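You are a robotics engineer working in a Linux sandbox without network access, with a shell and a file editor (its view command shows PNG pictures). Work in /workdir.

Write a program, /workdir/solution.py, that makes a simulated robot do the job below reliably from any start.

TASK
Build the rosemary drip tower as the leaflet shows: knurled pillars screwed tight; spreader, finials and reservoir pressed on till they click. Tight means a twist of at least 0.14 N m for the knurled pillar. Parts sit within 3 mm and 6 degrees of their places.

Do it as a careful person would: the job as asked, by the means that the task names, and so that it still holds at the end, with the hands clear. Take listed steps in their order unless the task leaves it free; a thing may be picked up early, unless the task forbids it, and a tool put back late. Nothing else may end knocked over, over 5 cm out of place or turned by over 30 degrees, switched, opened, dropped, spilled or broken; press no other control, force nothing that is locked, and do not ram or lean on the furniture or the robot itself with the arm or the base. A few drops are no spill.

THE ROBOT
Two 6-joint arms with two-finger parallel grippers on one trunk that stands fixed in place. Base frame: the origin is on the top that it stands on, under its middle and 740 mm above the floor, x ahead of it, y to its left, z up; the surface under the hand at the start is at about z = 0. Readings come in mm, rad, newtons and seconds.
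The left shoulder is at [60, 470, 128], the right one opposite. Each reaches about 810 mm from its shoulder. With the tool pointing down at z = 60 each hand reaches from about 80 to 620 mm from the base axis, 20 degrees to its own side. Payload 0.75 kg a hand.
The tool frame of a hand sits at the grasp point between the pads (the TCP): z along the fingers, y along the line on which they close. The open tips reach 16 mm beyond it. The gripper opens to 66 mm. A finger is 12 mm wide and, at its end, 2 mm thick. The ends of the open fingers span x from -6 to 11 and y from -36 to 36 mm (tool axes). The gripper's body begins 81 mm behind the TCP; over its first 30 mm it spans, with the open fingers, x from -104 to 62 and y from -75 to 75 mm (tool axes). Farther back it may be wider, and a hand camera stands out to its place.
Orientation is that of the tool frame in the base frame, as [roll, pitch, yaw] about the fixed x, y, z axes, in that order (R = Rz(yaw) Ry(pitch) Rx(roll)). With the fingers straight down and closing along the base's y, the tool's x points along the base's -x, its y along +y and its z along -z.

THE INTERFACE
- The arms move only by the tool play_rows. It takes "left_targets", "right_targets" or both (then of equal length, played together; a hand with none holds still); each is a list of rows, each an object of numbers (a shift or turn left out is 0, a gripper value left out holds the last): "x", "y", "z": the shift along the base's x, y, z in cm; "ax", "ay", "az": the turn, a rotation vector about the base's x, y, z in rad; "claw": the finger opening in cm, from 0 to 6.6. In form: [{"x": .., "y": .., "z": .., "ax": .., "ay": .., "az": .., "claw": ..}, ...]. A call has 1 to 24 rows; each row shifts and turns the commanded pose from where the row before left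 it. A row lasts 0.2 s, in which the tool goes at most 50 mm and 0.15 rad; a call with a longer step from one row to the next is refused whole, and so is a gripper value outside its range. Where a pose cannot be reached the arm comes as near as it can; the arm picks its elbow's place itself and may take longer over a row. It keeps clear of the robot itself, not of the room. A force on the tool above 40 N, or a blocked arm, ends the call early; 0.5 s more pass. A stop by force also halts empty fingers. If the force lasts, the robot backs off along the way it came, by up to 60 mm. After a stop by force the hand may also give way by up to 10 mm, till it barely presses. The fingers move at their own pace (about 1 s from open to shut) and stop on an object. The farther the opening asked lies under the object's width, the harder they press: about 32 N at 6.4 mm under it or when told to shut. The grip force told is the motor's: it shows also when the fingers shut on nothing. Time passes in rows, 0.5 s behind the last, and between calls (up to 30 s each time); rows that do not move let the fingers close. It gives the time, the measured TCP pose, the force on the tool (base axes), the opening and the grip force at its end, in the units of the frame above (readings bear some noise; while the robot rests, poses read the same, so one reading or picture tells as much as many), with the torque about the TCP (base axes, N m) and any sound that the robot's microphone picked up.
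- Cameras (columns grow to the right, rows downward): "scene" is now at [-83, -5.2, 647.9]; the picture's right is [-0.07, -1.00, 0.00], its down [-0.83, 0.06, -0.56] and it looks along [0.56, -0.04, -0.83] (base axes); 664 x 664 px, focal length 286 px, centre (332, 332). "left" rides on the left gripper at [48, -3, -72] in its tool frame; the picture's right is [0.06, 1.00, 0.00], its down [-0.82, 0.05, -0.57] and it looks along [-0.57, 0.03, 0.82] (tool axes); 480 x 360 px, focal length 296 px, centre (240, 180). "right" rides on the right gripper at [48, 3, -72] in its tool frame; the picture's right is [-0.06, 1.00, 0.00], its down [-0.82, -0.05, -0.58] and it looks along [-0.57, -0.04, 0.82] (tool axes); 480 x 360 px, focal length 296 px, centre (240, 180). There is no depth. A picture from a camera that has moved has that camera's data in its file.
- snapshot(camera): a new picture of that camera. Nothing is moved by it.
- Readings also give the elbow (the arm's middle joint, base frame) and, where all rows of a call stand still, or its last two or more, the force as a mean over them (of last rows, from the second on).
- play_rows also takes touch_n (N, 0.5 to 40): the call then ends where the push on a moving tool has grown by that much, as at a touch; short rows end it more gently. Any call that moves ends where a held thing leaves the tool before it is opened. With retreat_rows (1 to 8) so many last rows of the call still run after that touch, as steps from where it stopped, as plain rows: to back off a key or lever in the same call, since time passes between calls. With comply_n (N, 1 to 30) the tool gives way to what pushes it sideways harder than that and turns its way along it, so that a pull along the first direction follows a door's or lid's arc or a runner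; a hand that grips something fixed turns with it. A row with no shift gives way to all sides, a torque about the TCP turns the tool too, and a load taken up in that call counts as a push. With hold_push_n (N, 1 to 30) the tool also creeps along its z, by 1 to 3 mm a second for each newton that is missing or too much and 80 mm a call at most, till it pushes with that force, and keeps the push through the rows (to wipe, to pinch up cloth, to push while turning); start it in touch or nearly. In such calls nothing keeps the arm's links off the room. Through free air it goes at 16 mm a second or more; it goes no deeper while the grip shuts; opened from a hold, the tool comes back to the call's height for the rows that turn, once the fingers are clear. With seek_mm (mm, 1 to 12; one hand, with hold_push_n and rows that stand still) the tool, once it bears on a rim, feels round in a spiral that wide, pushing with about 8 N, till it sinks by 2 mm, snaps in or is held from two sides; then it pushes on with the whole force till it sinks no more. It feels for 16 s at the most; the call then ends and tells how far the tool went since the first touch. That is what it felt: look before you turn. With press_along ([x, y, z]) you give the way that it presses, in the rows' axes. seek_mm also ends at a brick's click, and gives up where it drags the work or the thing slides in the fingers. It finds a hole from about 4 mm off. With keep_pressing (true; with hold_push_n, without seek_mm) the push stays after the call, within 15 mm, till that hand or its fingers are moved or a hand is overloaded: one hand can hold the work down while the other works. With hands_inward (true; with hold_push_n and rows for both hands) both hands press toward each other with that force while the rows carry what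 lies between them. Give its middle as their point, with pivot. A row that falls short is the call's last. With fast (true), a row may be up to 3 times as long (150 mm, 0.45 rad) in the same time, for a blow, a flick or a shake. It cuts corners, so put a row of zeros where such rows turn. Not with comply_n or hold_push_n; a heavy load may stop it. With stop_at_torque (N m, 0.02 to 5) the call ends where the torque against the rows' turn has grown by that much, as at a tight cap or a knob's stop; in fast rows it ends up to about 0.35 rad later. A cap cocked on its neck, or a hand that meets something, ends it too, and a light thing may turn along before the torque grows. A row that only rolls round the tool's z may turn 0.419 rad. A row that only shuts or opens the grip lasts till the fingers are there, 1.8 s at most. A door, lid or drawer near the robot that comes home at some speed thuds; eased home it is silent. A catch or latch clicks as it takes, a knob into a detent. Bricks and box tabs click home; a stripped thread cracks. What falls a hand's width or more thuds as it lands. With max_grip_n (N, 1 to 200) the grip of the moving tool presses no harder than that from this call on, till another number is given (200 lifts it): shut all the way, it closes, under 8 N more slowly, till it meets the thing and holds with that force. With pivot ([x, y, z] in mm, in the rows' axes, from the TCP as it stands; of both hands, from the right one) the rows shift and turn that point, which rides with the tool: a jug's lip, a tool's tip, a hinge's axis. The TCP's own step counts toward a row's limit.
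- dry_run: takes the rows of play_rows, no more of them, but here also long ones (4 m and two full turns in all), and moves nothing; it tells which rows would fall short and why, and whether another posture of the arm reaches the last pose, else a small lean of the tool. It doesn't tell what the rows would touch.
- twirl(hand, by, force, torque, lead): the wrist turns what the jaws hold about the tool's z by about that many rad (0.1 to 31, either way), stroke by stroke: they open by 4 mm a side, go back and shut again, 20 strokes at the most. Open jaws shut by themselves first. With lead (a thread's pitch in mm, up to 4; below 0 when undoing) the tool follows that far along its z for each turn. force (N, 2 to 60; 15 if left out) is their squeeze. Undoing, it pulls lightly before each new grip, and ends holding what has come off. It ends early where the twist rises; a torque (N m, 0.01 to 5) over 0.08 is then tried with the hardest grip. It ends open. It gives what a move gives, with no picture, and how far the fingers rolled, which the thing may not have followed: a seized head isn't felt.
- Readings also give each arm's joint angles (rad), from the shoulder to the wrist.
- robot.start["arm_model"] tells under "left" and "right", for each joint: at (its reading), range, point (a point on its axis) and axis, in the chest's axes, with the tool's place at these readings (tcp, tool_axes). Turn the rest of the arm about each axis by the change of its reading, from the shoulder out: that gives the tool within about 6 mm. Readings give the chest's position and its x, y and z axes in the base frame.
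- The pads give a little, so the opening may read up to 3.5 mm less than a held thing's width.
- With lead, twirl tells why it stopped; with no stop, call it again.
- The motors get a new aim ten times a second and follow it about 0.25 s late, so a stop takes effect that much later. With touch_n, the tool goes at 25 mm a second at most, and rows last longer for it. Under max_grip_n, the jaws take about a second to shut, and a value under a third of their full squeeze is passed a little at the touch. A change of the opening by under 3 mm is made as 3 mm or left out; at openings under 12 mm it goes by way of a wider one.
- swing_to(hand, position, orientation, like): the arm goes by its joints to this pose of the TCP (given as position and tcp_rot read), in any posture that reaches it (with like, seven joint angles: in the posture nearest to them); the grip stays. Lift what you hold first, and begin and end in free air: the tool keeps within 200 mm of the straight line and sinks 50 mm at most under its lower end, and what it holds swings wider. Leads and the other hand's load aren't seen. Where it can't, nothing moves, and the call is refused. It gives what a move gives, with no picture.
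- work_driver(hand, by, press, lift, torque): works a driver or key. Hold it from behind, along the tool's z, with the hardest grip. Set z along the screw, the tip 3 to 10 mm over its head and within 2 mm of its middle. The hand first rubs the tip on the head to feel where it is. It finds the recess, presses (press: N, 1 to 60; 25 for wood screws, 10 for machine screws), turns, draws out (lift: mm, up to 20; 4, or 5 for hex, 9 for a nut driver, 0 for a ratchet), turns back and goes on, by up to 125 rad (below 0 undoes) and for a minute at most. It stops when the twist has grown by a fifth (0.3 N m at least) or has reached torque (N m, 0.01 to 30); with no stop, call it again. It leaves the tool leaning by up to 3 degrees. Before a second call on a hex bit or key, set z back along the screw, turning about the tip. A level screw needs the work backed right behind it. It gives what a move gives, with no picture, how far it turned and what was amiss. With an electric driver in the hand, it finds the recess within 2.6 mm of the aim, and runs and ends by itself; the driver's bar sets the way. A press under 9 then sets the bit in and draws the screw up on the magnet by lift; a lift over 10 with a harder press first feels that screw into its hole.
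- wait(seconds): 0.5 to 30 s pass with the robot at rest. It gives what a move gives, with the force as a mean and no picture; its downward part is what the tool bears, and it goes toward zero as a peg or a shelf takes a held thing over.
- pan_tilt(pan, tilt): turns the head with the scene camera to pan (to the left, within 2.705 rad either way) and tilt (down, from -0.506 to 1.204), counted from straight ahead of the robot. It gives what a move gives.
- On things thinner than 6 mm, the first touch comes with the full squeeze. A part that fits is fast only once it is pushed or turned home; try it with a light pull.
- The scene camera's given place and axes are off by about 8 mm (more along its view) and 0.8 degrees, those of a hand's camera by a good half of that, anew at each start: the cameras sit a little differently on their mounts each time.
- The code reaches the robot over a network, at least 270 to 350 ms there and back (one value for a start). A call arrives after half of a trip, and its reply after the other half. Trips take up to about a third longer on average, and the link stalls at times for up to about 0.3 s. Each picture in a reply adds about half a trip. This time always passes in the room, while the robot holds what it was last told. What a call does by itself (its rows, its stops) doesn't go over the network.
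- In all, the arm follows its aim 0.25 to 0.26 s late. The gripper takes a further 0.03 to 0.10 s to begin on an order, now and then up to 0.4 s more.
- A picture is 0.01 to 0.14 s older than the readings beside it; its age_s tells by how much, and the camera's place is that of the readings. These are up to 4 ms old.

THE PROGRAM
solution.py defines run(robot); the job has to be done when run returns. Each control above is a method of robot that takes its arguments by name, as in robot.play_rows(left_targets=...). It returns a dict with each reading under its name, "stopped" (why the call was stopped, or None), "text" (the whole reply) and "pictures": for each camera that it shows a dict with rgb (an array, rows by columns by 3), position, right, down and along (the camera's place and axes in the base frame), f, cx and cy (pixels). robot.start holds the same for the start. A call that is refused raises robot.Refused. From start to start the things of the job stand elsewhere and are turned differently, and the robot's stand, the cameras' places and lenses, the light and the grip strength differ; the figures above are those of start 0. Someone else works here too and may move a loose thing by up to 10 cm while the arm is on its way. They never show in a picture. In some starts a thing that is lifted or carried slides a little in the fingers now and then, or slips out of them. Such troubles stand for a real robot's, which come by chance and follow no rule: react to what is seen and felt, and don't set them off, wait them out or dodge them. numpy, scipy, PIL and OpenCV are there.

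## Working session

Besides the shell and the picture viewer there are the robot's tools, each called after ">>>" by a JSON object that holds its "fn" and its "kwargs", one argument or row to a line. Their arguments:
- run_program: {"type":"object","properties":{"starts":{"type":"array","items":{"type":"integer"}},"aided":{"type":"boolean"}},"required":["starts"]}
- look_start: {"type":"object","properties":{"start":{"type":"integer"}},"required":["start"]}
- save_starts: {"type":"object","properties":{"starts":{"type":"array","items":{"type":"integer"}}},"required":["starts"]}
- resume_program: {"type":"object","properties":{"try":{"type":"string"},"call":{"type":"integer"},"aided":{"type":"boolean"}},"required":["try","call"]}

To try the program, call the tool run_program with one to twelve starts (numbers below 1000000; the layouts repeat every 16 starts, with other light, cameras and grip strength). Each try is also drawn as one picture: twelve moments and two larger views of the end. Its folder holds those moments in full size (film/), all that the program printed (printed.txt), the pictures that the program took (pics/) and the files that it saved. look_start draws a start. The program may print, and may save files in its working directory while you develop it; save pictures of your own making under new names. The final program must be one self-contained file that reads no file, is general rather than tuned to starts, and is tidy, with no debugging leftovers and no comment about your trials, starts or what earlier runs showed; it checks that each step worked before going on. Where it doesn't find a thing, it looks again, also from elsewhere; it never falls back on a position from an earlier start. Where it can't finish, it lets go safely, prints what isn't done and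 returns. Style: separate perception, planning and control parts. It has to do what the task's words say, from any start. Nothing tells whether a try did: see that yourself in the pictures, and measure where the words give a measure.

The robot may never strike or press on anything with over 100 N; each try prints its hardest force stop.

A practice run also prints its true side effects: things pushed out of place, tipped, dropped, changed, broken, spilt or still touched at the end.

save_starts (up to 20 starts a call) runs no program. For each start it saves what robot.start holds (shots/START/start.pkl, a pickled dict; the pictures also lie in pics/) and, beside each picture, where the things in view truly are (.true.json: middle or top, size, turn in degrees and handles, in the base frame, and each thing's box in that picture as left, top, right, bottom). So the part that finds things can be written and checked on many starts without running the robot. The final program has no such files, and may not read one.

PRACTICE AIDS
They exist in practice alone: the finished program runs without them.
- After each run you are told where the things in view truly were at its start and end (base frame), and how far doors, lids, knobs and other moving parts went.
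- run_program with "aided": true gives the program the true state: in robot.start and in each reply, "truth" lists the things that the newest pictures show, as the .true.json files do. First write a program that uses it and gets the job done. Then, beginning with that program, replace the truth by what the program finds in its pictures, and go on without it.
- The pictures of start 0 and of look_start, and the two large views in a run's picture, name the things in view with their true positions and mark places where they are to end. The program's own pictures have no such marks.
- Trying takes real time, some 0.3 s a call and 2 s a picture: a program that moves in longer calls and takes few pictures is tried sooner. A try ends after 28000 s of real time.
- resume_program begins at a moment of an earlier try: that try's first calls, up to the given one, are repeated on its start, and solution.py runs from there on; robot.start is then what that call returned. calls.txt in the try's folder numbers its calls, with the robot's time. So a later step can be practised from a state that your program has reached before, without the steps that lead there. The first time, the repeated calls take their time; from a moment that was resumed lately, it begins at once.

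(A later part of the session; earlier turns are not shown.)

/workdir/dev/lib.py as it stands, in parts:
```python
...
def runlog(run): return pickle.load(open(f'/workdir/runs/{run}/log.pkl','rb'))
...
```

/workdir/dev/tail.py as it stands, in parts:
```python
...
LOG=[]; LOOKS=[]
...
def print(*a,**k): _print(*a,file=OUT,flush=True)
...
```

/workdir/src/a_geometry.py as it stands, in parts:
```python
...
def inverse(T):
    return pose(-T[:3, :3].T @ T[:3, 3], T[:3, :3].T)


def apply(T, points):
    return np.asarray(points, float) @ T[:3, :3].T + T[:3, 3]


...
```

```bash
cd /workdir; for s in 46 47 48; do grep -A5 "BASE SHIFT" runs/030_start$s/out.txt | cut -c1-150; done; for s in 49 50 51; do echo "#### $s"; grep -v "^    look\|lower\|^    tap\|aside\|stroke\|press\|width\|place cost\|lean\|^== \|seated\|torque grew\|heard\| 0 0.00$" runs/030_start$s/out.txt | cut -c1-130 | uniq | head -58; done
```

```text
Trying BASE SHIFT ('plain pillar', 1) [-52.1 -56.1   0. ]
== plain pillar 1 call 829 cpu 66
A view is left out: there is no room for the camera.
    look 832 0.05/0.65 err [0. 0. 0.] tilt 0/0 z 0.0 dar4 knu4 pla24 cha4 knu3 bea5
plain pillar left 12 cost 0.5 True
    look 835 0.71/1.00 err [52.5 56.6  0.1] tilt 0/0 z 8.0 pal86
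Trying BASE SHIFT ('dark shelf', 0) [69.9 53.5  0. ]
== dark shelf 0 call 366 cpu 23
    look 369 0.09/0.43 err [0. 0. 0.] tilt 0/0 z 0.0 knu5 dar81 pla81 pal83 knu5 bea5
    look 371 0.08/0.33 err [0. 0. 0.] tilt 0/0 z 0.0 dar80 knu5 pal77 pla78 pla81 knu2 bea4
Trying again: no dark shelf can be reached.
   inspect dark shelf [376.2  12.5  15.8]
Trying BASE SHIFT ('plain pillar', 0) [ 8.8 35.2  0. ]
== plain pillar 0 call 750 cpu 38
    look 752 0.04/0.65 err [0. 0. 0.] tilt 0/0 z 0.0 dar8 knu10 pal79 cha15 knu4 bas11
    look 754 0.04/0.56 err [0. 0. 0.] tilt 0/0 z 0.0 dar7 pal90 knu6 cha8 bas7
plain pillar left 24 cost 0.5 True
    look 758 0.82/0.96 err [ -8.4 -33.6  -0.2] tilt 0/0 z 8.0 bas7 pla86 pal90
#### 49
   inspect ring [420.4 147.4   8.2] [420.7 147.    7.3] 20 0.86 [420.7 147.    7.3] 20 0.86
saucer right 0 cost 10.2 True
  reconsider 0.66 [-0.  -0.1  0.3] 1 0.71 [0.1 0.3 0.4] 3 0.71 [0.  0.3 0.4] 3
beaker right 12 cost 0.0 True
knurled pillar left 24 cost 1.6 True
Trying BASE SHIFT ('knurled pillar', 1) [-43.   49.5   0. ]
knurled pillar left 0 cost 0.1 True
Trying DROP ('knurled pillar', 1)
Trying again: left.
   inspect knurled pillar [413.7 224.1  19.9] [413.7 224.   19.5] 86 0.72 [413.8 224.   19.1] 86 0.72
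knurled pillar left 80 cost 29.6 True
Trying again: the tower is not where it should be.
   inspect base [255.3  29.5  17. ]
   inspect knurled pillar [160.8 179.5  17.2] [164.8 182.6  11.8] 87 0.72
   inspect base [298.5 -19.6  16.8]
   inspect base [206.7  41.9  17.2] [207.   41.9  17.1] 0 0.56
knurled pillar left 75 cost 15.6 True
dark shelf right 12 cost 6.3 True
   inspect spreader [182.7 -85.7   5. ] [153.9 -81.1   5.3] 0 0.68 [153.9 -81.    4.8] 0 0.67
chamber right 12 cost 2.6 True
filter right 12 cost 4.1 True
basket left 0 cost 5.0 True
Trying DROP ('basket', 0)
Trying again: left.
   inspect basket [ 67.  267.   17.7] [ 66.9 266.9  18.2] 0 0.74 [ 66.9 266.8  17.8] 0 0.74
basket left 0 cost 5.1 True
   ! 821 [('stopped', 'stopped in row 2 (left hand): the force on the tool passed its limit at 40 N (the readings are from after t
spreader right 24 cost 11.8 True
plain pillar left 12 cost 0.0 True
pale shelf right 24 cost 6.4 True
Trying DROP ('pale shelf', 0)
Trying again: left.
   inspect pale shelf [480.7 -11.3  15.9] [481.  -11.1  15.3] 0 0.99 [481.  -11.1  15.3] 0 0.99
pale shelf left 24 cost 5.9 True
Trying again: no finial can be reached.
A view is left out: there is no room for the camera.
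   inspect finial [130.4  -5.4  10.7]
   inspect finial [224.3 125.2  10.6] [220.5 130.9  11.6] 0 0.67 [220.6 130.6  10.2] 0 0.66
A view is left out: there is no room for the camera.
   inspect finial [91.8 41.6  8.6] [92.9 39.2 10.4] 0 0.66 [95.5 42.1 21.1] 0 0.64
finial left 30 cost 22.6 True
Trying again: no finial can be reached.
A view is left out: there is no room for the camera.
   inspect finial [93.1 39.3 10.8] [92.9 39.3 10.9] 0 0.69 [95.5 41.9 21.9] 0 0.67
Trying again: no finial can be reached.
A view is left out: there is no room for the camera.
   inspect finial [92.9 39.3 10.8] [92.9 39.3 10.9] 0 0.72 [95.6 42.  22.2] 0 0.67
Trying again: no finial can be reached.
A view is left out: there is no room for the camera.
   inspect finial [92.9 39.3 10.8] [92.9 39.5 11.6] 0 0.74 [95.4 41.8 20.9] 0 0.71
Trying again: no finial can be reached.
A view is left out: there is no room for the camera.
   inspect finial [92.8 39.3 10.9] [95.1 41.9 19.2] 3 0.72 [92.7 39.4 10.8] 0 0.71
Trying again: no finial can be reached.
A view is left out: there is no room for the camera.
   inspect finial [94.7 41.4 18. ] [93.  39.   9.7] 3 0.72 [95.5 41.4 19.4] 0 0.65
Trying again: no finial can be reached.
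A view is left out: there is no room for the camera.
#### 50
A view is left out: there is no room for the camera.
saucer right 12 cost 10.3 True
beaker right 12 cost 0.0 True
knurled pillar left 24 cost 2.5 True
Trying DROP ('knurled pillar', 0)
Trying again: left.
   inspect knurled pillar [357.6 180.8  63.4] [357.6 180.9  63.3] 0 0.69 [357.8 180.8  62.8] 0 0.69
knurled pillar left 24 cost 2.5 True
knurled pillar left 0 cost 0.1 True
dark shelf right 0 cost 6.2 True
   ! 405 [('stopped', 'stopped in row 6 (right hand): the held thing left the tool; the commanded pose is now the measured one')]
Trying again: stopped in row 6 (right hand): the held thing left the tool; the commanded pose is now the measured one.
   inspect dark shelf [ 329.  -142.    16.1] [ 329.2 -142.1   16.2] 0 0.80 [ 329.2 -142.1   16.2] 0 0.80
dark shelf right 0 cost 5.7 True
chamber right 0 cost 2.9 True
filter right 12 cost 3.0 True
Trying DROP ('filter', 0)
Trying again: left.
   inspect filter [ 267.  -530.8   36.9] [ 267.5 -531.1   36. ] 0 0.60 [ 267.2 -530.9   36.8] 0 0.60
filter right 0 cost 3.2 True
basket left 24 cost 5.1 True
Trying BASE SHIFT ('spreader', 0) [58.1 25.2  0. ]
spreader right 12 cost 10.6 True
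   ! 722 [('stopped', 'stopped in row 5 (right hand): the force on the tool passed its limit at 40 N (the readings are from after 
Trying again: stopped in row 5 (right hand): the force on the tool passed its limit at 40 N (the readings are from after the stop)
A view is left out: there is no room for the camera.
   inspect spreader [114.9 -43.3   5. ] [115.3 -44.3   6.3] 0 0.67 [111.  -38.5  -2.1] 0 0.51
spreader left 24 cost 11.3 True
   ! 735 [('stopped', 'stopped in row 3 (left hand): the force on the tool passed its limit at 40 N (the readings are from after t
Trying again: stopped in row 3 (left hand): the force on the tool passed its limit at 40 N (the readings are from after the stop);
A view is left out: there is no room for the camera.
   ! 744 [('stopped', 'stopped in row 4 (right hand): the force on the tool passed its limit at 48 N (the readings are from after 
A view is left out: stopped in row 4 (right hand): the force on the tool passed its limit at 48 N (the readings are from after the
   inspect spreader [114.9 -43.5   5. ]
A view is left out: there is no room for the camera.
   ! 749 [('stopped', 'stopped in row 4 (right hand): the force on the tool passed its limit at 49 N (the readings are from after 
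A view is left out: stopped in row 4 (right hand): the force on the tool passed its limit at 49 N (the readings are from after the
   inspect spreader [114.8 -42.8   4.1]
A view is left out: there is no room for the camera.
   ! 750 [('stopped', 'stopped in row 2 (right hand): the force on the tool passed its limit at 48 N (the readings are from after 
A view is left out: stopped in row 2 (right hand): the force on the tool passed its limit at 48 N (the readings are from after the
   inspect spreader [115.1 -43.9   6.4]
A view is left out: there is no room for the camera.
   inspect spreader [114.8 -43.4   4.7] [115.2 -43.8   6.2] 0 0.65 [110.8 -38.6  -1.1] 11 0.56
spreader right 12 cost 11.3 True
  reconsider 0.00 [0. 0. 0.] 0 0.00 [-0.  0. -0.] 0 0.00 [-0.  0. -0.] 0 0.00 [-0.  0. 10.] 0
Trying again: the spreader does not sit right.
The spreader is nowhere to be seen.
Trying again: no spreader can be found.
The spreader is nowhere to be seen.
Trying again: no spreader can be found.
The spreader is nowhere to be seen.
Trying again: no spreader can be found.
The spreader is nowhere to be seen.
Trying again: no spreader can be found.
The spreader is nowhere to be seen.
Trying again: no spreader can be found.
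Giving up: no spreader can be found. Not fitted: spreader, plain pillar, pale shelf, finial, nozzle, ring, reservoir, lid, stopper
#### 51
   inspect plain pillar [293.8 108.5  58.1] [293.8 108.2  58. ] 0 0.76 [293.5 108.3  58.1] 0 0.76
   inspect stopper [ 351.6 -362.8   40.8] [ 352.1 -364.6   37.2] 0 0.73 [ 349.5 -362.2   40.4] 0 0.71
   inspect finial [214.7 165.5  17.2] [214.7 164.5  18.3] 0 0.79 [214.6 164.6  18.7] 0 0.77
saucer right 0 cost 10.4 True
beaker right 0 cost 0.4 True
Trying DROP ('beaker', 0)
Trying again: left.
   inspect beaker [ 245.2 -490.3   25.2] [ 244.7 -490.4   25.8] 0 0.83 [ 243.9 -490.3   27. ] 0 0.82
beaker right 0 cost 0.5 True
Trying BASE SHIFT ('knurled pillar', 0) [12.9 76.1  0. ]
knurled pillar left 0 cost 0.1 True
Trying again: the knurled pillar is not where it should be.
   inspect knurled pillar [140.  179.   53.2] [138.  181.7  55.5] 0 0.68 [138.1 181.2  56.2] 0 0.68
knurled pillar left 0 cost 0.1 True
Trying again: the tower is not where it should be.
   inspect base [235.9  42.8  17. ]
   inspect knurled pillar [139.1 180.7  55.2] [139.2 180.7  55.4] 0 0.70
   inspect base [223.2 -32.8  17.1] [223.1 -33.3  17.1] 0 0.58
knurled pillar left 12 cost 0.7 True
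knurled pillar left 0 cost 0.1 True
dark shelf right 12 cost 6.1 True
chamber right 12 cost 2.4 True
Trying DROP ('chamber', 0)
Trying again: left.
   inspect chamber [ 224.9 -220.2   30.3] [ 224.9 -220.2   30.3] 0 0.79 [ 224.8 -220.2   30.4] 0 0.78
chamber right 12 cost 2.5 True
filter right 12 cost 2.9 True
basket left 12 cost 4.8 True
spreader left 12 cost 10.9 True
plain pillar left 24 cost 0.5 True
Trying DROP ('plain pillar', 0)
Trying again: left.
   inspect plain pillar [477.5 -84.2  38.9] [459.2 -67.5  13.4] 97 0.52 [ 461.3 -122.8    7.7] 90 0.51
plain pillar left 24 cost 0.4 True
Trying again: no plain pillar can be reached.
   inspect plain pillar [453.7 -69.9  18.1] [455.5 -74.3  15.7] 91 0.55 [459.5 -84.3  11.1] 93 0.54
Trying again: no plain pillar can be reached.
   inspect plain pillar [449.1 -69.9  22.1] [460.7 -90.5   8.7] 91 0.54 [455.6 -52.2  14.4] 89 0.54
Trying again: no plain pillar can be reached.
   inspect plain pillar [454.4 -83.9  13.8] [461.5 -73.8   5.9] 91 0.63 [460.5 -68.    7.5] 88 0.58
Trying again: no plain pillar can be reached.
   inspect plain pillar [461.7 -73.4   6.2] [461.2 -74.3   9.2] 92 0.62 [461.  -59.3   9.6] 88 0.57
Trying again: no plain pillar can be reached.
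   inspect plain pillar [459.7 -73.7   9.1] [461.2 -68.4   8.4] 92 0.61 [455.4 -59.7  13.4] 91 0.57
Trying again: no plain pillar can be reached.
   inspect plain pillar [455.4 -64.9  13.4] [458.  -44.5   9.4] 92 0.60 [460.7 -92.   10.7] 90 0.58
Trying again: no plain pillar can be reached.
   inspect plain pillar [458.  -44.5   9.4] [461.8 -74.4   6.9] 89 0.54 [464.2 -77.4  27.3] 109 0.42
Trying again: no plain pillar can be reached.
Giving up: no plain pillar can be reached. Not fitted: plain pillar, pale shelf, finial, nozzle, ring, reservoir, lid, stopper.
END base[0 0] sauc[0 1] beak[1 1] shel[0 0] cham[ 0 -1] filt[ 1 -1] bask[1 0]
Giving up: no plain pillar can be reached. Not fitted: plain pillar, pale shelf, finial, nozzle, ring, reservoir, lid, stopper.
```

```bash
cd /workdir; cat src/e_world.py | sed -n 55,207p
```

```text
class Body:
    """A thing whose pose is kept relative to what carries it: the table (None), another body or a hand."""

    def __init__(self, kind, local, first):
        self.kind, self.local, self.carrier = kind, local, None
        self.slots = slice(first, first + 6)
        self.lost = self.doubtful = self.inspected = self.sought = False

    @property
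    def shape(self):
        return SHAPES["squeezed ring" if self.kind == "ring" and isinstance(self.carrier, Hand) else self.kind]

    @property
    def root(self):
        """The lowest body of the stack that this one is in."""
        return self.carrier.root if isinstance(self.carrier, Body) else self

    @property
    def frame(self):
        return self.carrier.pose if self.carrier else np.eye(4)

    @property
    def pose(self):
        return self.frame @ self.local

    @property
    def middle(self):
        return apply(self.pose, self.shape.middle)

    def motion(self, about):
        return lever(self.frame[:3, :3], about - self.pose[:3, 3])

    def correct(self, step):
        self.local = nudged(self.local, step)


class World:
    def __init__(self):
        self.hands = {side: Hand(side, 24 * k) for k, side in enumerate(SIDES)}
        self.bodies = []
        self.spread = np.diag(np.tile(Hand.DOUBT, 2) ** 2)

    def add(self, kind, T, spread):
        self.bodies.append(Body(kind, T, len(self.spread)))
        self.spread = np.pad(self.spread, (0, 6))
        self.spread[-6:, -6:] = spread
        return self.bodies[-1]

    def present(self):
        return [body for body in self.bodies if not body.root.lost and body.kind != "head"]

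    def all_of(self, kind):
        return [body for body in self.bodies if body.kind == kind]

    def put(self, body, T, spread, carrier=None):
        """Forgets all that was known of a body's pose, and sets it anew."""
        body.carrier = carrier
        body.lost = body.doubtful = body.inspected = body.sought = False
        body.local = inverse(body.frame) @ T
        self.spread[body.slots] = self.spread[:, body.slots] = 0
        self.loosen(body, spread)

    def motion(self, thing, about):
        """How a point that rides with a body or a hand moves with each entry of the state."""
        M = np.zeros((6, len(self.spread)))
        while thing:
            M[:, thing.slots] = thing.motion(about)
            thing = getattr(thing, "carrier", None)
        return M

    def relative_motion(self, body, other):
        about = body.pose[:3, 3]
        return self.motion(body, about) - self.motion(other, about)

    def doubt(self, body, other=None):
        M = self.relative_motion(body, other)
        return M @ self.spread @ M.T

    def loosen(self, body, spread, frame=None):
        """Allows for a chance nudge of the body, about the origin and in the axes of the frame."""
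        frame = pose(body.pose[:3, 3]) if frame is None else frame
        M = np.linalg.solve(body.motion(frame[:3, 3]), lever(frame[:3, :3], np.zeros(3)))
        self.spread[body.slots, body.slots] += M @ spread @ M.T

    def hand_over(self, body, carrier):
        T, M = body.pose, self.relative_motion(body, carrier)
        body.carrier = carrier
        body.local = inverse(body.frame) @ T
        M = lever(body.frame[:3, :3].T, np.zeros(3)) @ M
        self.spread[body.slots] = M @ self.spread
        self.spread[:, body.slots] = self.spread @ M.T

    def grasp(self, body, hand):
        """The shutting pads centre a part between them and turn it square to them."""
        self.hand_over(body, hand)
        self.loosen(body, np.diag([0.7, 5, 0.7, 0.1, 0.03, 0.1]) ** 2, hand.pose)
        ends = [(0, 0, -30), (0, 0, 30)] + [(60, 0, 0)] * (not body.shape.round)
        self.confine(body, hand, apply(body.pose, body.shape.middle + ends), hand.pose[:3, 1], hand.pose[:3, 3], 0.5)

    def confine(self, body, other, points, normal, origin, doubt):
        """Takes in that some points of a body lie in a plane that rides with the other thing."""
        M = np.array([normal @ (self.motion(body, point) - self.motion(other, point))[:3] for point in points])
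        self.learn(M, np.eye(len(M)) / doubt ** 2, (origin - points) @ normal / doubt ** 2)

    def floors(self, kind, point):
        """The heights at which a loose part may stand at that point."""
        slabs = [(body.shape.solids[0], body.pose) for body in self.present()
                 if body.kind in ("board", "rack", "base", "dark shelf", "pale shelf") and body.kind != kind]
        tops = [T[2, 3] + slab.high[2] for slab, T in slabs
                if slab.distance(apply(inverse(T), point) * LEVEL + UP * 4) < 0]
        return np.array([HOLDER_HEIGHTS.get(kind, np.inf), *(tops or [0])])

    def move_hand(self, hand, q):
        kept = np.exp(-np.linalg.norm(q - hand.q) / 0.6)
        play = np.arange(6, 12) + hand.slots.start
        hand.q = q
        hand.errors[1] *= kept
        hand.correct(np.zeros(24))
        self.spread[play] *= kept
        self.spread[:, play] *= kept
        self.spread[play, play] += (1 - kept ** 2) * Hand.PLAY ** 2

    def learn(self, M, information, pull):
        """Takes in the evidence that information @ M @ (change of state) = pull."""
        gain = self.spread @ M.T @ np.linalg.inv(np.eye(len(M)) + information @ M @ self.spread @ M.T)
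        step = gain @ pull
        self.spread -= gain @ information @ M @ self.spread
        self.spread = (self.spread + self.spread.T) / 2
        for thing in [*self.hands.values(), *self.bodies]:
            thing.correct(step[thing.slots])

    def learn_match(self, body, hand, match):
        """No match counts for more than the shapes' own accuracy allows."""
        M = lever(np.eye(3), body.pose[:3, 3] - body.middle)
        share = 0.3 / body.shape.reach
        farther = np.r_[body.middle - (hand.pose @ hand.mount)[:3, 3], 0, 0, 0] * share
        misfit = covariance(0.2, 0.2, share, share) + np.outer(farther, farther)
        damping = np.linalg.inv(np.eye(6) + match.information @ M @ misfit @ M.T)
        pull = match.pull + match.information @ difference(match.pose, body.pose)
        self.learn(self.relative_motion(body, hand), damping @ match.information, damping @ pull)

    def screens(self, picture, middle, reach, but=None):
        """The shapes and poses of the bodies that may hide a part of a ball from the camera."""
        sight, found = middle - picture.eye, []
        for body in self.present():
            offset = body.middle - picture.eye
            share = np.clip(offset @ sight / (sight @ sight), 0, 1)
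            if body is not but and np.linalg.norm(offset - share * sight) < body.shape.reach + share * reach:
                found.append((body.shape, body.pose))
        return found
```

```bash
cd /workdir; cat > /tmp/q.py <<'E'
exec(open('/workdir/dev/lib.py').read())
for f in sorted(glob.glob('/workdir/runs/0[1-3]*/log.pkl')):
    run=f.split('/')[-2]
    if int(run[:3])<13: continue
    try: LOG=runlog(run)[0]; LOG[0][3]['clock']
    except Exception: continue
    if LOG[0][3]['clock']>1: continue
    last={}; held=0
    for n,name,kw,o in LOG:
        if max(o.get('left_grasp_force',0),o.get('right_grasp_force',0))>2: held=n
        for t in o.get('truth') or []:
            k=t['name']
            if k in('plain pillar','knurled pillar','finial'): continue
            c=np.array(t['centre'])
            if k in last and np.linalg.norm(c-last[k][1])>12 and held<last[k][0]-6: print(run,k,last[k][0],n,round(o.get('clock',0)),last[k][1],c)
            elif k in last and np.linalg.norm(c-last[k][1])>12 and abs(c[2]-last[k][1][2])<2 and not last[k][2]: print(run,k,last[k][0],n,'?',last[k][1],c)
            last[k]=(n,c,(k in last and (last[k][2] or c[2]-last[k][1][2]>10)))
    runlog.cache_clear()
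E
python3 /tmp/q.py; grep -B8 -A3 "knurled pillar is not where" runs/030_start51/out.txt | cut -c1-140; grep -c "is not where" runs/*/out.txt | grep -v ":0"
```

```text
022_start1 drip saucer 77 79 0 [ 172. -233.    7.] [ 218. -195.    7.]
022_start1 herb chamber 1211 1213 0 [151.  97.  89.] [212. 101.  74.]
022_start1 stem filter 1211 1213 0 [150.  87. 120.] [208. 107. 105.]
022_start1 rosemary basket 1211 1213 0 [150.  90. 112.] [209. 106.  97.]
022_start1 herb chamber 1213 1215 0 [212. 101.  74.] [137. 149. 158.]
022_start1 stem filter 1213 1215 0 [208. 107. 105.] [136. 140. 189.]
022_start1 rosemary basket 1213 1215 0 [209. 106.  97.] [136. 143. 181.]
022_start1 herb chamber 1215 1217 0 [137. 149. 158.] [228. 135.  76.]
022_start1 stem filter 1215 1217 0 [136. 140. 189.] [223. 140. 108.]
022_start1 rosemary basket 1215 1217 0 [136. 143. 181.] [224. 139. 100.]
022_start1 herb chamber 1217 1219 0 [228. 135.  76.] [82. 84. 72.]
022_start1 stem filter 1217 1219 0 [223. 140. 108.] [ 83.  80. 104.]
022_start1 rosemary basket 1217 1219 0 [224. 139. 100.] [82. 81. 96.]
022_start1 herb chamber 1219 1221 0 [82. 84. 72.] [304. 615. 139.]
022_start1 stem filter 1219 1221 0 [ 83.  80. 104.] [305. 607. 170.]
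022_start1 rosemary basket 1219 1221 0 [82. 81. 96.] [304. 609. 162.]
022_start1 herb chamber 1221 1223 0 [304. 615. 139.] [342. 479. 141.]
022_start1 stem filter 1221 1223 0 [305. 607. 170.] [339. 471. 172.]
022_start1 rosemary basket 1221 1223 0 [304. 609. 162.] [339. 474. 164.]
022_start1 herb chamber 1223 1225 0 [342. 479. 141.] [309. 341. 141.]
022_start1 stem filter 1223 1225 0 [339. 471. 172.] [303. 335. 172.]
022_start1 rosemary basket 1223 1225 0 [339. 474. 164.] [304. 337. 165.]
022_start1 herb chamber 1225 1227 0 [309. 341. 141.] [215. 236. 141.]
022_start1 stem filter 1225 1227 0 [303. 335. 172.] [207. 234. 173.]
022_start1 rosemary basket 1225 1227 0 [304. 337. 165.] [209. 235. 165.]
022_start1 herb chamber 1227 1229 0 [215. 236. 141.] [ 87. 184. 143.]
022_start1 stem filter 1227 1229 0 [207. 234. 173.] [ 79. 186. 174.]
022_start1 rosemary basket 1227 1229 0 [209. 235. 165.] [ 82. 187. 167.]
022_start1 herb chamber 1229 1231 0 [ 87. 184. 143.] [155.  21. 124.]
022_start1 stem filter 1229 1231 0 [ 79. 186. 174.] [156.  16. 155.]
022_start1 rosemary basket 1229 1231 0 [ 82. 187. 167.] [155.  17. 148.]
022_start1 herb chamber 1231 1233 0 [155.  21. 124.] [249.  56. 120.]
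022_start1 stem filter 1231 1233 0 [156.  16. 155.] [253.  51. 152.]
022_start1 rosemary basket 1231 1233 0 [155.  17. 148.] [251.  52. 144.]
022_start1 tower base 1233 1235 0 [291. -17.  17.] [322.  -7.  17.]
022_start1 drip saucer 1233 1235 0 [291. -19.  27.] [322.  -8.  27.]
022_start1 beaker 1233 1235 0 [291. -19.  51.] [321.  -9.  51.]
022_start1 dark shelf 1233 1235 0 [291. -17. 112.] [322.  -7. 112.]
022_start1 pale shelf 1233 1235 0 [480. -10.  16.] [505. -17.  16.]
022_start1 herb chamber 1233 1235 0 [249.  56. 120.] [396. 158. 126.]
022_start1 stem filter 1233 1235 0 [253.  51. 152.] [400. 154. 158.]
022_start1 rosemary basket 1233 1235 0 [251.  52. 144.] [398. 155. 150.]
022_start1 herb chamber 1235 1237 0 [396. 158. 126.] [461. 252. 123.]
022_start1 stem filter 1235 1237 0 [400. 154. 158.] [466. 250. 155.]
022_start1 rosemary basket 1235 1237 0 [398. 155. 150.] [464. 250. 147.]
022_start1 herb chamber 1237 1239 0 [461. 252. 123.] [504. 372. 125.]
022_start1 stem filter 1237 1239 0 [466. 250. 155.] [509. 372. 157.]
022_start1 rosemary basket 1237 1239 0 [464. 250. 147.] [507. 371. 150.]
022_start1 herb chamber 1239 1241 0 [504. 372. 125.] [510. 501. 123.]
022_start1 stem filter 1239 1241 0 [509. 372. 157.] [516. 501. 155.]
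022_start1 rosemary basket 1239 1241 0 [507. 371. 150.] [514. 501. 147.]
022_start1 herb chamber 1241 1245 0 [510. 501. 123.] [283. 465. 245.]
022_start1 stem filter 1241 1245 0 [516. 501. 155.] [286. 459. 277.]
022_start1 rosemary basket 1241 1245 0 [514. 501. 147.] [284. 460. 269.]
022_start1 herb chamber 1267 1269 0 [281. 465. 245.] [297. 523. 166.]
022_start1 stem filter 1267 1269 0 [284. 459. 277.] [313. 523. 195.]
022_start1 rosemary basket 1267 1269 0 [283. 460. 269.] [308. 523. 188.]
022_start1 herb chamber 1269 1271 0 [297. 523. 166.] [277. 363. 166.]
022_start1 stem filter 1269 1271 0 [313. 523. 195.] [290. 354. 195.]
022_start1 rosemary basket 1269 1271 0 [308. 523. 188.] [286. 356. 188.]
022_start1 herb chamber 1271 1273 0 [277. 363. 166.] [161. 249. 166.]
022_start1 stem filter 1271 1273 0 [290. 354. 195.] [165. 234. 195.]
022_start1 rosemary basket 1271 1273 0 [286. 356. 188.] [163. 238. 188.]
022_start1 herb chamber 1273 1275 0 [161. 249. 166.] [  2. 228. 165.]
022_start1 stem filter 1273 1275 0 [165. 234. 195.] [ -4. 213. 194.]
022_start1 rosemary basket 1273 1275 0 [163. 238. 188.] [ -2. 217. 187.]
022_start1 herb chamber 1275 1277 0 [  2. 228. 165.] [ 90.  83. 172.]
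022_start1 stem filter 1275 1277 0 [ -4. 213. 194.] [ 87.  74. 203.]
022_start1 rosemary basket 1275 1277 0 [ -2. 217. 187.] [ 87.  77. 196.]
022_start1 herb chamber 1277 1279 0 [ 90.  83. 172.] [221. 121. 169.]
022_start1 stem filter 1277 1279 0 [ 87.  74. 203.] [221. 112. 200.]
022_start1 rosemary basket 1277 1279 0 [ 87.  77. 196.] [221. 115. 193.]
022_start1 herb chamber 1279 1281 0 [221. 121. 169.] [331. 203. 174.]
022_start1 stem filter 1279 1281 0 [221. 112. 200.] [334. 194. 205.]
022_start1 rosemary basket 1279 1281 0 [221. 115. 193.] [333. 197. 197.]
022_start1 herb chamber 1281 1283 0 [331. 203. 174.] [407. 315. 175.]
022_start1 stem filter 1281 1283 0 [334. 194. 205.] [412. 308. 206.]
022_start1 rosemary basket 1281 1283 0 [333. 197. 197.] [410. 310. 198.]
022_start1 herb chamber 1283 1285 0 [407. 315. 175.] [438. 448. 174.]
022_start1 stem filter 1283 1285 0 [412. 308. 206.] [445. 443. 205.]
022_start1 rosemary basket 1283 1285 0 [410. 310. 198.] [442. 444. 197.]
022_start1 herb chamber 1285 1287 0 [438. 448. 174.] [427. 568. 176.]
022_start1 stem filter 1285 1287 0 [445. 443. 205.] [435. 566. 207.]
022_start1 rosemary basket 1285 1287 0 [442. 444. 197.] [432. 566. 199.]
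022_start1 herb chamber 1287 1290 0 [427. 568. 176.] [284. 466. 240.]
022_start1 stem filter 1287 1290 0 [435. 566. 207.] [287. 458. 272.]
022_start1 rosemary basket 1287 1290 0 [432. 566. 199.] [285. 460. 264.]
022_start1 herb chamber 1310 1312 0 [281. 466. 240.] [356. 419.  46.]
022_start1 stem filter 1310 1312 0 [284. 458. 272.] [360. 417.  78.]
022_start1 rosemary basket 1310 1312 0 [283. 460. 264.] [359. 416.  70.]
022_start1 herb chamber 1312 1314 0 [356. 419.  46.] [339. 464.  63.]
022_start1 stem filter 1312 1314 0 [360. 417.  78.] [347. 461.  94.]
022_start1 rosemary basket 1312 1314 0 [359. 416.  70.] [344. 461.  87.]
022_start1 herb chamber 1314 1316 0 [339. 464.  63.] [350. 523.  48.]
022_start1 stem filter 1314 1316 0 [347. 461.  94.] [342. 522.  79.]
022_start1 rosemary basket 1314 1316 0 [344. 461.  87.] [343. 523.  71.]
022_start1 herb chamber 1316 1322 0 [350. 523.  48.] [136. 150. 156.]
022_start1 stem filter 1316 1322 0 [342. 522.  79.] [134. 141. 187.]
022_start1 rosemary basket 1316 1322 0 [343. 523.  71.] [134. 144. 180.]
022_start1 herb chamber 1322 1324 0 [136. 150. 156.] [228. 135.  75.]
022_start1 stem filter 1322 1324 0 [134. 141. 187.] [222. 140. 107.]
022_start1 rosemary basket 1322 1324 0 [134. 144. 180.] [224. 140.  99.]
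022_start1 herb chamber 1324 1326 0 [228. 135.  75.] [82. 85. 73.]
022_start1 stem filter 1324 1326 0 [222. 140. 107.] [ 82.  80. 105.]
022_start1 rosemary basket 1324 1326 0 [224. 140.  99.] [81. 82. 98.]
022_start1 herb chamber 1326 1328 0 [82. 85. 73.] [306. 617. 137.]
022_start1 stem filter 1326 1328 0 [ 82.  80. 105.] [306. 608. 168.]
022_start1 rosemary basket 1326 1328 0 [81. 82. 98.] [305. 611. 161.]
022_start1 herb chamber 1328 1330 0 [306. 617. 137.] [343. 480. 140.]
022_start1 stem filter 1328 1330 0 [306. 608. 168.] [339. 473. 171.]
022_start1 rosemary basket 1328 1330 0 [305. 611. 161.] [340. 475. 163.]
022_start1 herb chamber 1330 1332 0 [343. 480. 140.] [310. 341. 142.]
022_start1 stem filter 1330 1332 0 [339. 473. 171.] [303. 336. 173.]
022_start1 rosemary basket 1330 1332 0 [340. 475. 163.] [305. 338. 165.]
022_start1 herb chamber 1332 1334 0 [310. 341. 142.] [218. 235. 143.]
022_start1 stem filter 1332 1334 0 [303. 336. 173.] [209. 234. 174.]
022_start1 rosemary basket 1332 1334 0 [305. 338. 165.] [211. 235. 166.]
022_start1 herb chamber 1334 1336 0 [218. 235. 143.] [ 88. 184. 142.]
022_start1 stem filter 1334 1336 0 [209. 234. 174.] [ 80. 187. 173.]
022_start1 rosemary basket 1334 1336 0 [211. 235. 166.] [ 82. 187. 166.]
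022_start1 herb chamber 1336 1338 0 [ 88. 184. 142.] [156.  23. 124.]
022_start1 stem filter 1336 1338 0 [ 80. 187. 173.] [156.  17. 156.]
022_start1 rosemary basket 1336 1338 0 [ 82. 187. 166.] [155.  19. 148.]
022_start1 herb chamber 1338 1340 0 [156.  23. 124.] [277.  69. 118.]
022_start1 stem filter 1338 1340 0 [156.  17. 156.] [280.  64. 150.]
022_start1 rosemary basket 1338 1340 0 [155.  19. 148.] [278.  65. 143.]
022_start1 herb chamber 1340 1342 0 [277.  69. 118.] [377. 148. 122.]
022_start1 stem filter 1340 1342 0 [280.  64. 150.] [381. 144. 154.]
022_start1 rosemary basket 1340 1342 0 [278.  65. 143.] [379. 145. 146.]
022_start1 herb chamber 1342 1344 0 [377. 148. 122.] [455. 252. 122.]
022_start1 stem filter 1342 1344 0 [381. 144. 154.] [459. 249. 154.]
022_start1 rosemary basket 1342 1344 0 [379. 145. 146.] [457. 249. 147.]
022_start1 herb chamber 1344 1346 0 [455. 252. 122.] [499. 371. 125.]
022_start1 stem filter 1344 1346 0 [459. 249. 154.] [504. 370. 157.]
022_start1 rosemary basket 1344 1346 0 [457. 249. 147.] [502. 370. 149.]
022_start1 herb chamber 1346 1348 0 [499. 371. 125.] [509. 500. 126.]
022_start1 stem filter 1346 1348 0 [504. 370. 157.] [514. 500. 158.]
022_start1 rosemary basket 1346 1348 0 [502. 370. 149.] [512. 499. 150.]
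022_start1 herb chamber 1348 1351 0 [509. 500. 126.] [284. 465. 243.]
022_start1 stem filter 1348 1351 0 [514. 500. 158.] [286. 458. 275.]
022_start1 rosemary basket 1348 1351 0 [512. 499. 150.] [285. 459. 267.]
022_start1 herb chamber 1359 1361 0 [281. 465. 243.] [281. 478.  27.]
022_start1 stem filter 1359 1361 0 [285. 458. 275.] [288. 504.  39.]
022_start1 rosemary basket 1359 1361 0 [283. 459. 267.] [286. 499.  37.]
022_start4 rosemary basket 562 566 ? [506. 381.  19.] [504. 319.  19.]
022_start7 sealing ring 1234 1238 ? [461. 288.   4.] [545. 315.   4.]
026_start31 beaker 94 97 ? [ 377. -232.   26.] [ 353. -322.   26.]
026_start34 rosemary basket 606 610 ? [478. 173.  19.] [538. 153.  19.]
027_start36 sealing ring 956 960 ? [473. 191.   4.] [486. 142.   4.]
029_start40 drip saucer 67 69 0 [ 531. -388.    7.] [ 516. -327.    7.]
029_start42 beaker 137 140 ? [ 298. -195.   26.] [ 298. -267.   26.]
030_start46 rosemary basket 1008 1010 0 [165. -71. 139.] [176. -67. 144.]
030_start46 rosemary basket 1010 1012 0 [176. -67. 144.] [164. -71. 139.]
030_start46 stem filter 1010 1051 0 [173. -68. 138.] [163. -71. 132.]
030_start49 tower base 344 346 0 [291. -18.  17.] [250.  -5.  17.]
030_start49 drip saucer 344 346 0 [291. -17.  27.] [251.  -5.  27.]
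030_start49 beaker 344 346 0 [291. -18.  51.] [250.  -6.  51.]
030_start49 tower base 400 402 0 [250.  -5.  17.] [199.  43.  17.]
030_start49 drip saucer 400 402 0 [251.  -5.  27.] [199.  43.  27.]
030_start49 beaker 400 402 0 [250.  -6.  51.] [199.  42.  51.]
030_start50 tower base 728 734 0 [215. -90.  17.] [ 224. -119.   17.]
030_start50 drip saucer 728 734 0 [214. -91.  27.] [ 223. -120.   27.]
030_start50 beaker 728 734 0 [214. -91.  51.] [ 222. -119.   51.]
030_start50 dark shelf 728 734 0 [216. -89. 112.] [ 224. -120.  112.]
030_start50 herb chamber 728 734 0 [217. -88. 115.] [ 224. -120.  115.]
030_start50 stem filter 728 734 0 [216. -88. 132.] [ 223. -120.  133.]
030_start50 rosemary basket 728 734 0 [216. -87. 139.] [ 224. -119.  139.]
030_start50 tower base 734 746 0 [ 224. -119.   17.] [ 227. -131.   17.]
030_start50 beaker 734 746 0 [ 222. -119.   51.] [ 225. -131.   51.]
knurled pillar left 0 cost 0.1 True
    look 198 0.58/1.00  bas3 pla73 pla68 spr70
    look 200 0.61/1.00  knu50 pla74 spr66
  width 23.5 24 [0.1 0.  0.1] 33.1
    look 206 0.52/0.85  bas4 knu50 pla76 spr58
  place cost 0.0 [-1.2  0.7  0.9 -0.1  1.5  0.1]
    look 208 0.43/0.84  bas12 dar71 pal86 noz73 sto65
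    look 211 0.20/0.84  bas4 dar56 pal74
Trying again: the knurled pillar is not where it should be.
      lower -0.0,-0.6,9.3/-1 0.3,-1.8,8.4/-0 -0.4,-1.2,6.2/-0 0.9,-2.0,4.3/-0 0.6,-1.5,1.8/-1 -0.5,-1.0,0.1/-1 0.1,-1.5,-1.0/-0
   inspect knurled pillar [140.  179.   53.2] [138.  181.7  55.5] 0 0.68 [138.1 181.2  56.2] 0 0.68
knurled pillar left 0 cost 0.1 True
runs/020_start0/out.txt:3
runs/022_start1/out.txt:1
runs/022_start4/out.txt:1
runs/022_start7/out.txt:2
runs/026_start31/out.txt:1
runs/026_start34/out.txt:1
runs/027_start36/out.txt:1
runs/029_start40/out.txt:1
runs/029_start41/out.txt:1
runs/029_start42/out.txt:1
runs/030_start46/out.txt:1
runs/030_start49/out.txt:1
runs/030_start51/out.txt:2
```

```bash
cd /workdir; sed -n 1,75p src/d_picture.py; cat > /tmp/q.py <<'E'
exec(open('/workdir/dev/lib.py').read())
for f in sorted(glob.glob('/workdir/runs/02[4679]*/log.pkl')):
    run=f.split('/')[-2]; low=[]; gl=[]
    for L in runlog(run)[1]:
        B=L['bodies']; base=[T for k,T,l in B if k=='base'][0]
        ms=[(B[i][0],m) for i,m in L['seen'][:-1] if m and np.all(abs(apply(inverse(base),B[i][1][:3,3])[:2])<[80,10])]
        c=[m[2]*(1.6 if m[1]>.6 else 1) for k,m in ms]
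        if sum(c)>65: low.append((round(np.average([m[0] for k,m in ms],weights=c),2),L['n'],B[L['focus']][0],[k[:4] for k,m in ms]))
        if B[L['focus']][0]=='base': gl.append(L['seen'][-1][1][0] if L['seen'][-1][1] else -1)
    if min(low)[0]<.35 or min(gl+[1])<.4: print(run,[(float(a),*b) for a,*b in sorted(low)[:2]],np.sort(gl)[:4])
    runlog.cache_clear()
E
python3 /tmp/q.py
```

```text
# ======================================================================================
# Perception: matching a shape to a picture
# ======================================================================================

# The outline of a finger as the hand's camera sees it, in the tool frame, y counted from the pad.
FINGER_OUTLINE = np.array([(-11.8, 2.77, -13.2), (-1.6, 0, 16), (8.3, 0, 16), (8.3, 1.6, 16), (12.1, 10.3, -3.2)])
FINGER_COVER = np.array([(-28, 7.2, -60), *FINGER_OUTLINE, (14, 19, -11), (14, 150, -11), (-28, 150, -60)])


@functools.cache
def paint_table(paint):
    """How like the paint each colour is, from 0 to 255, for 64 levels of red, green and blue."""
    levels = (np.arange(64, dtype=np.float32) + 0.5) / 64
    colours = np.stack(np.meshgrid(levels, levels, levels, indexing="ij"), -1).reshape(-1, 1, 3)
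    hue, saturation, value = cv2.cvtColor(colours, cv2.COLOR_RGB2HSV)[:, 0].T
    traits = (hue + 60) % 360 - 60, saturation * 100, value * 100
    strays = [sum(((x - np.clip(x, *span)) / soft) ** 2 for x, span, soft in zip(traits, spans, (3, 4, 5)))
              for spans in PAINTS[paint]]
    return (255 * np.exp(-np.min(strays, 0) / 2)).astype(np.uint8).reshape(64, 64, 64)


def likeness(colours, paint):
    level = (np.clip(colours, 0, 255) // 4).astype(np.uint8)
    return paint_table(paint)[level[..., 0], level[..., 1], level[..., 2]] / np.float32(255)


def wood_colour(rgb, earlier):
    """The colour that wood has in a picture; the earlier one counts for more where little wood shows."""
    pixels = rgb[::4, ::4].reshape(-1, 3) + 1.0
    red, green, blue = pixels.T
    wooden = (abs(green - 135) < 65) & (abs(red / green - 1.3) < 0.22) & (abs(blue / green - 0.7) < 0.14)
    share = min(1, 5 * wooden.mean())
    return earlier + share * (np.median(pixels[wooden], 0) - earlier) if share else earlier


def finger_points(outline, opening):
    return [(outline + [0, opening / 2, 0]) * [1, sign, 1] for sign in (-1, 1)]


class Picture:
    def __init__(self, shot, wood):
        self.rgb = np.clip(shot["rgb"] * (WOOD / wood) + 0.5, 0, 255).astype(np.uint8)
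        self.rgb[shot["rgb"].min(2) > 250] = 255
        self.focal, self.centre = shot["f"], np.array([shot["cx"], shot["cy"]]) - 0.5
        self.size = np.array(self.rgb.shape[1::-1])
        left, _, right = np.linalg.svd(np.transpose([shot["right"], shot["down"], shot["along"]]))
        self.pose = pose(shot["position"], left @ right)
        self.covered = np.zeros(self.rgb.shape[:2], np.uint8)

    @property
    def eye(self):
        return self.pose[:3, 3]

    def depth(self, points):
        return np.maximum((points - self.eye) @ self.pose[:3, 2], 1e-3)

    def project(self, points):
        return (points - self.eye) @ self.pose[:3, :2] * (self.focal / self.depth(points))[..., None] + self.centre

    def on_level(self, pixels, height):
        """Where the rays through the pixels meet a level plane."""
        rays = (pixels - self.centre) / self.focal @ self.pose[:3, :2].T + self.pose[:3, 2]
        return self.eye + rays * (height - self.eye[2]) / np.minimum(rays[..., 2:], -1e-3)

    def cover(self, polygon):
        corners = self.project(polygon).round().astype(np.int32)
        cv2.fillPoly(self.covered, [corners], 1)
        cv2.polylines(self.covered, [corners], True, 1, 7)

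    def shows(self, pixels):
        inside = np.all((pixels > 3) & (pixels < self.size - 4), -1)
        column, row = np.moveaxis(np.clip(pixels + 0.5, 0, self.size - 1).astype(int), -1, 0)
        return inside & (self.covered[row, column] == 0)

    def sample(self, pixels, image=None):
```

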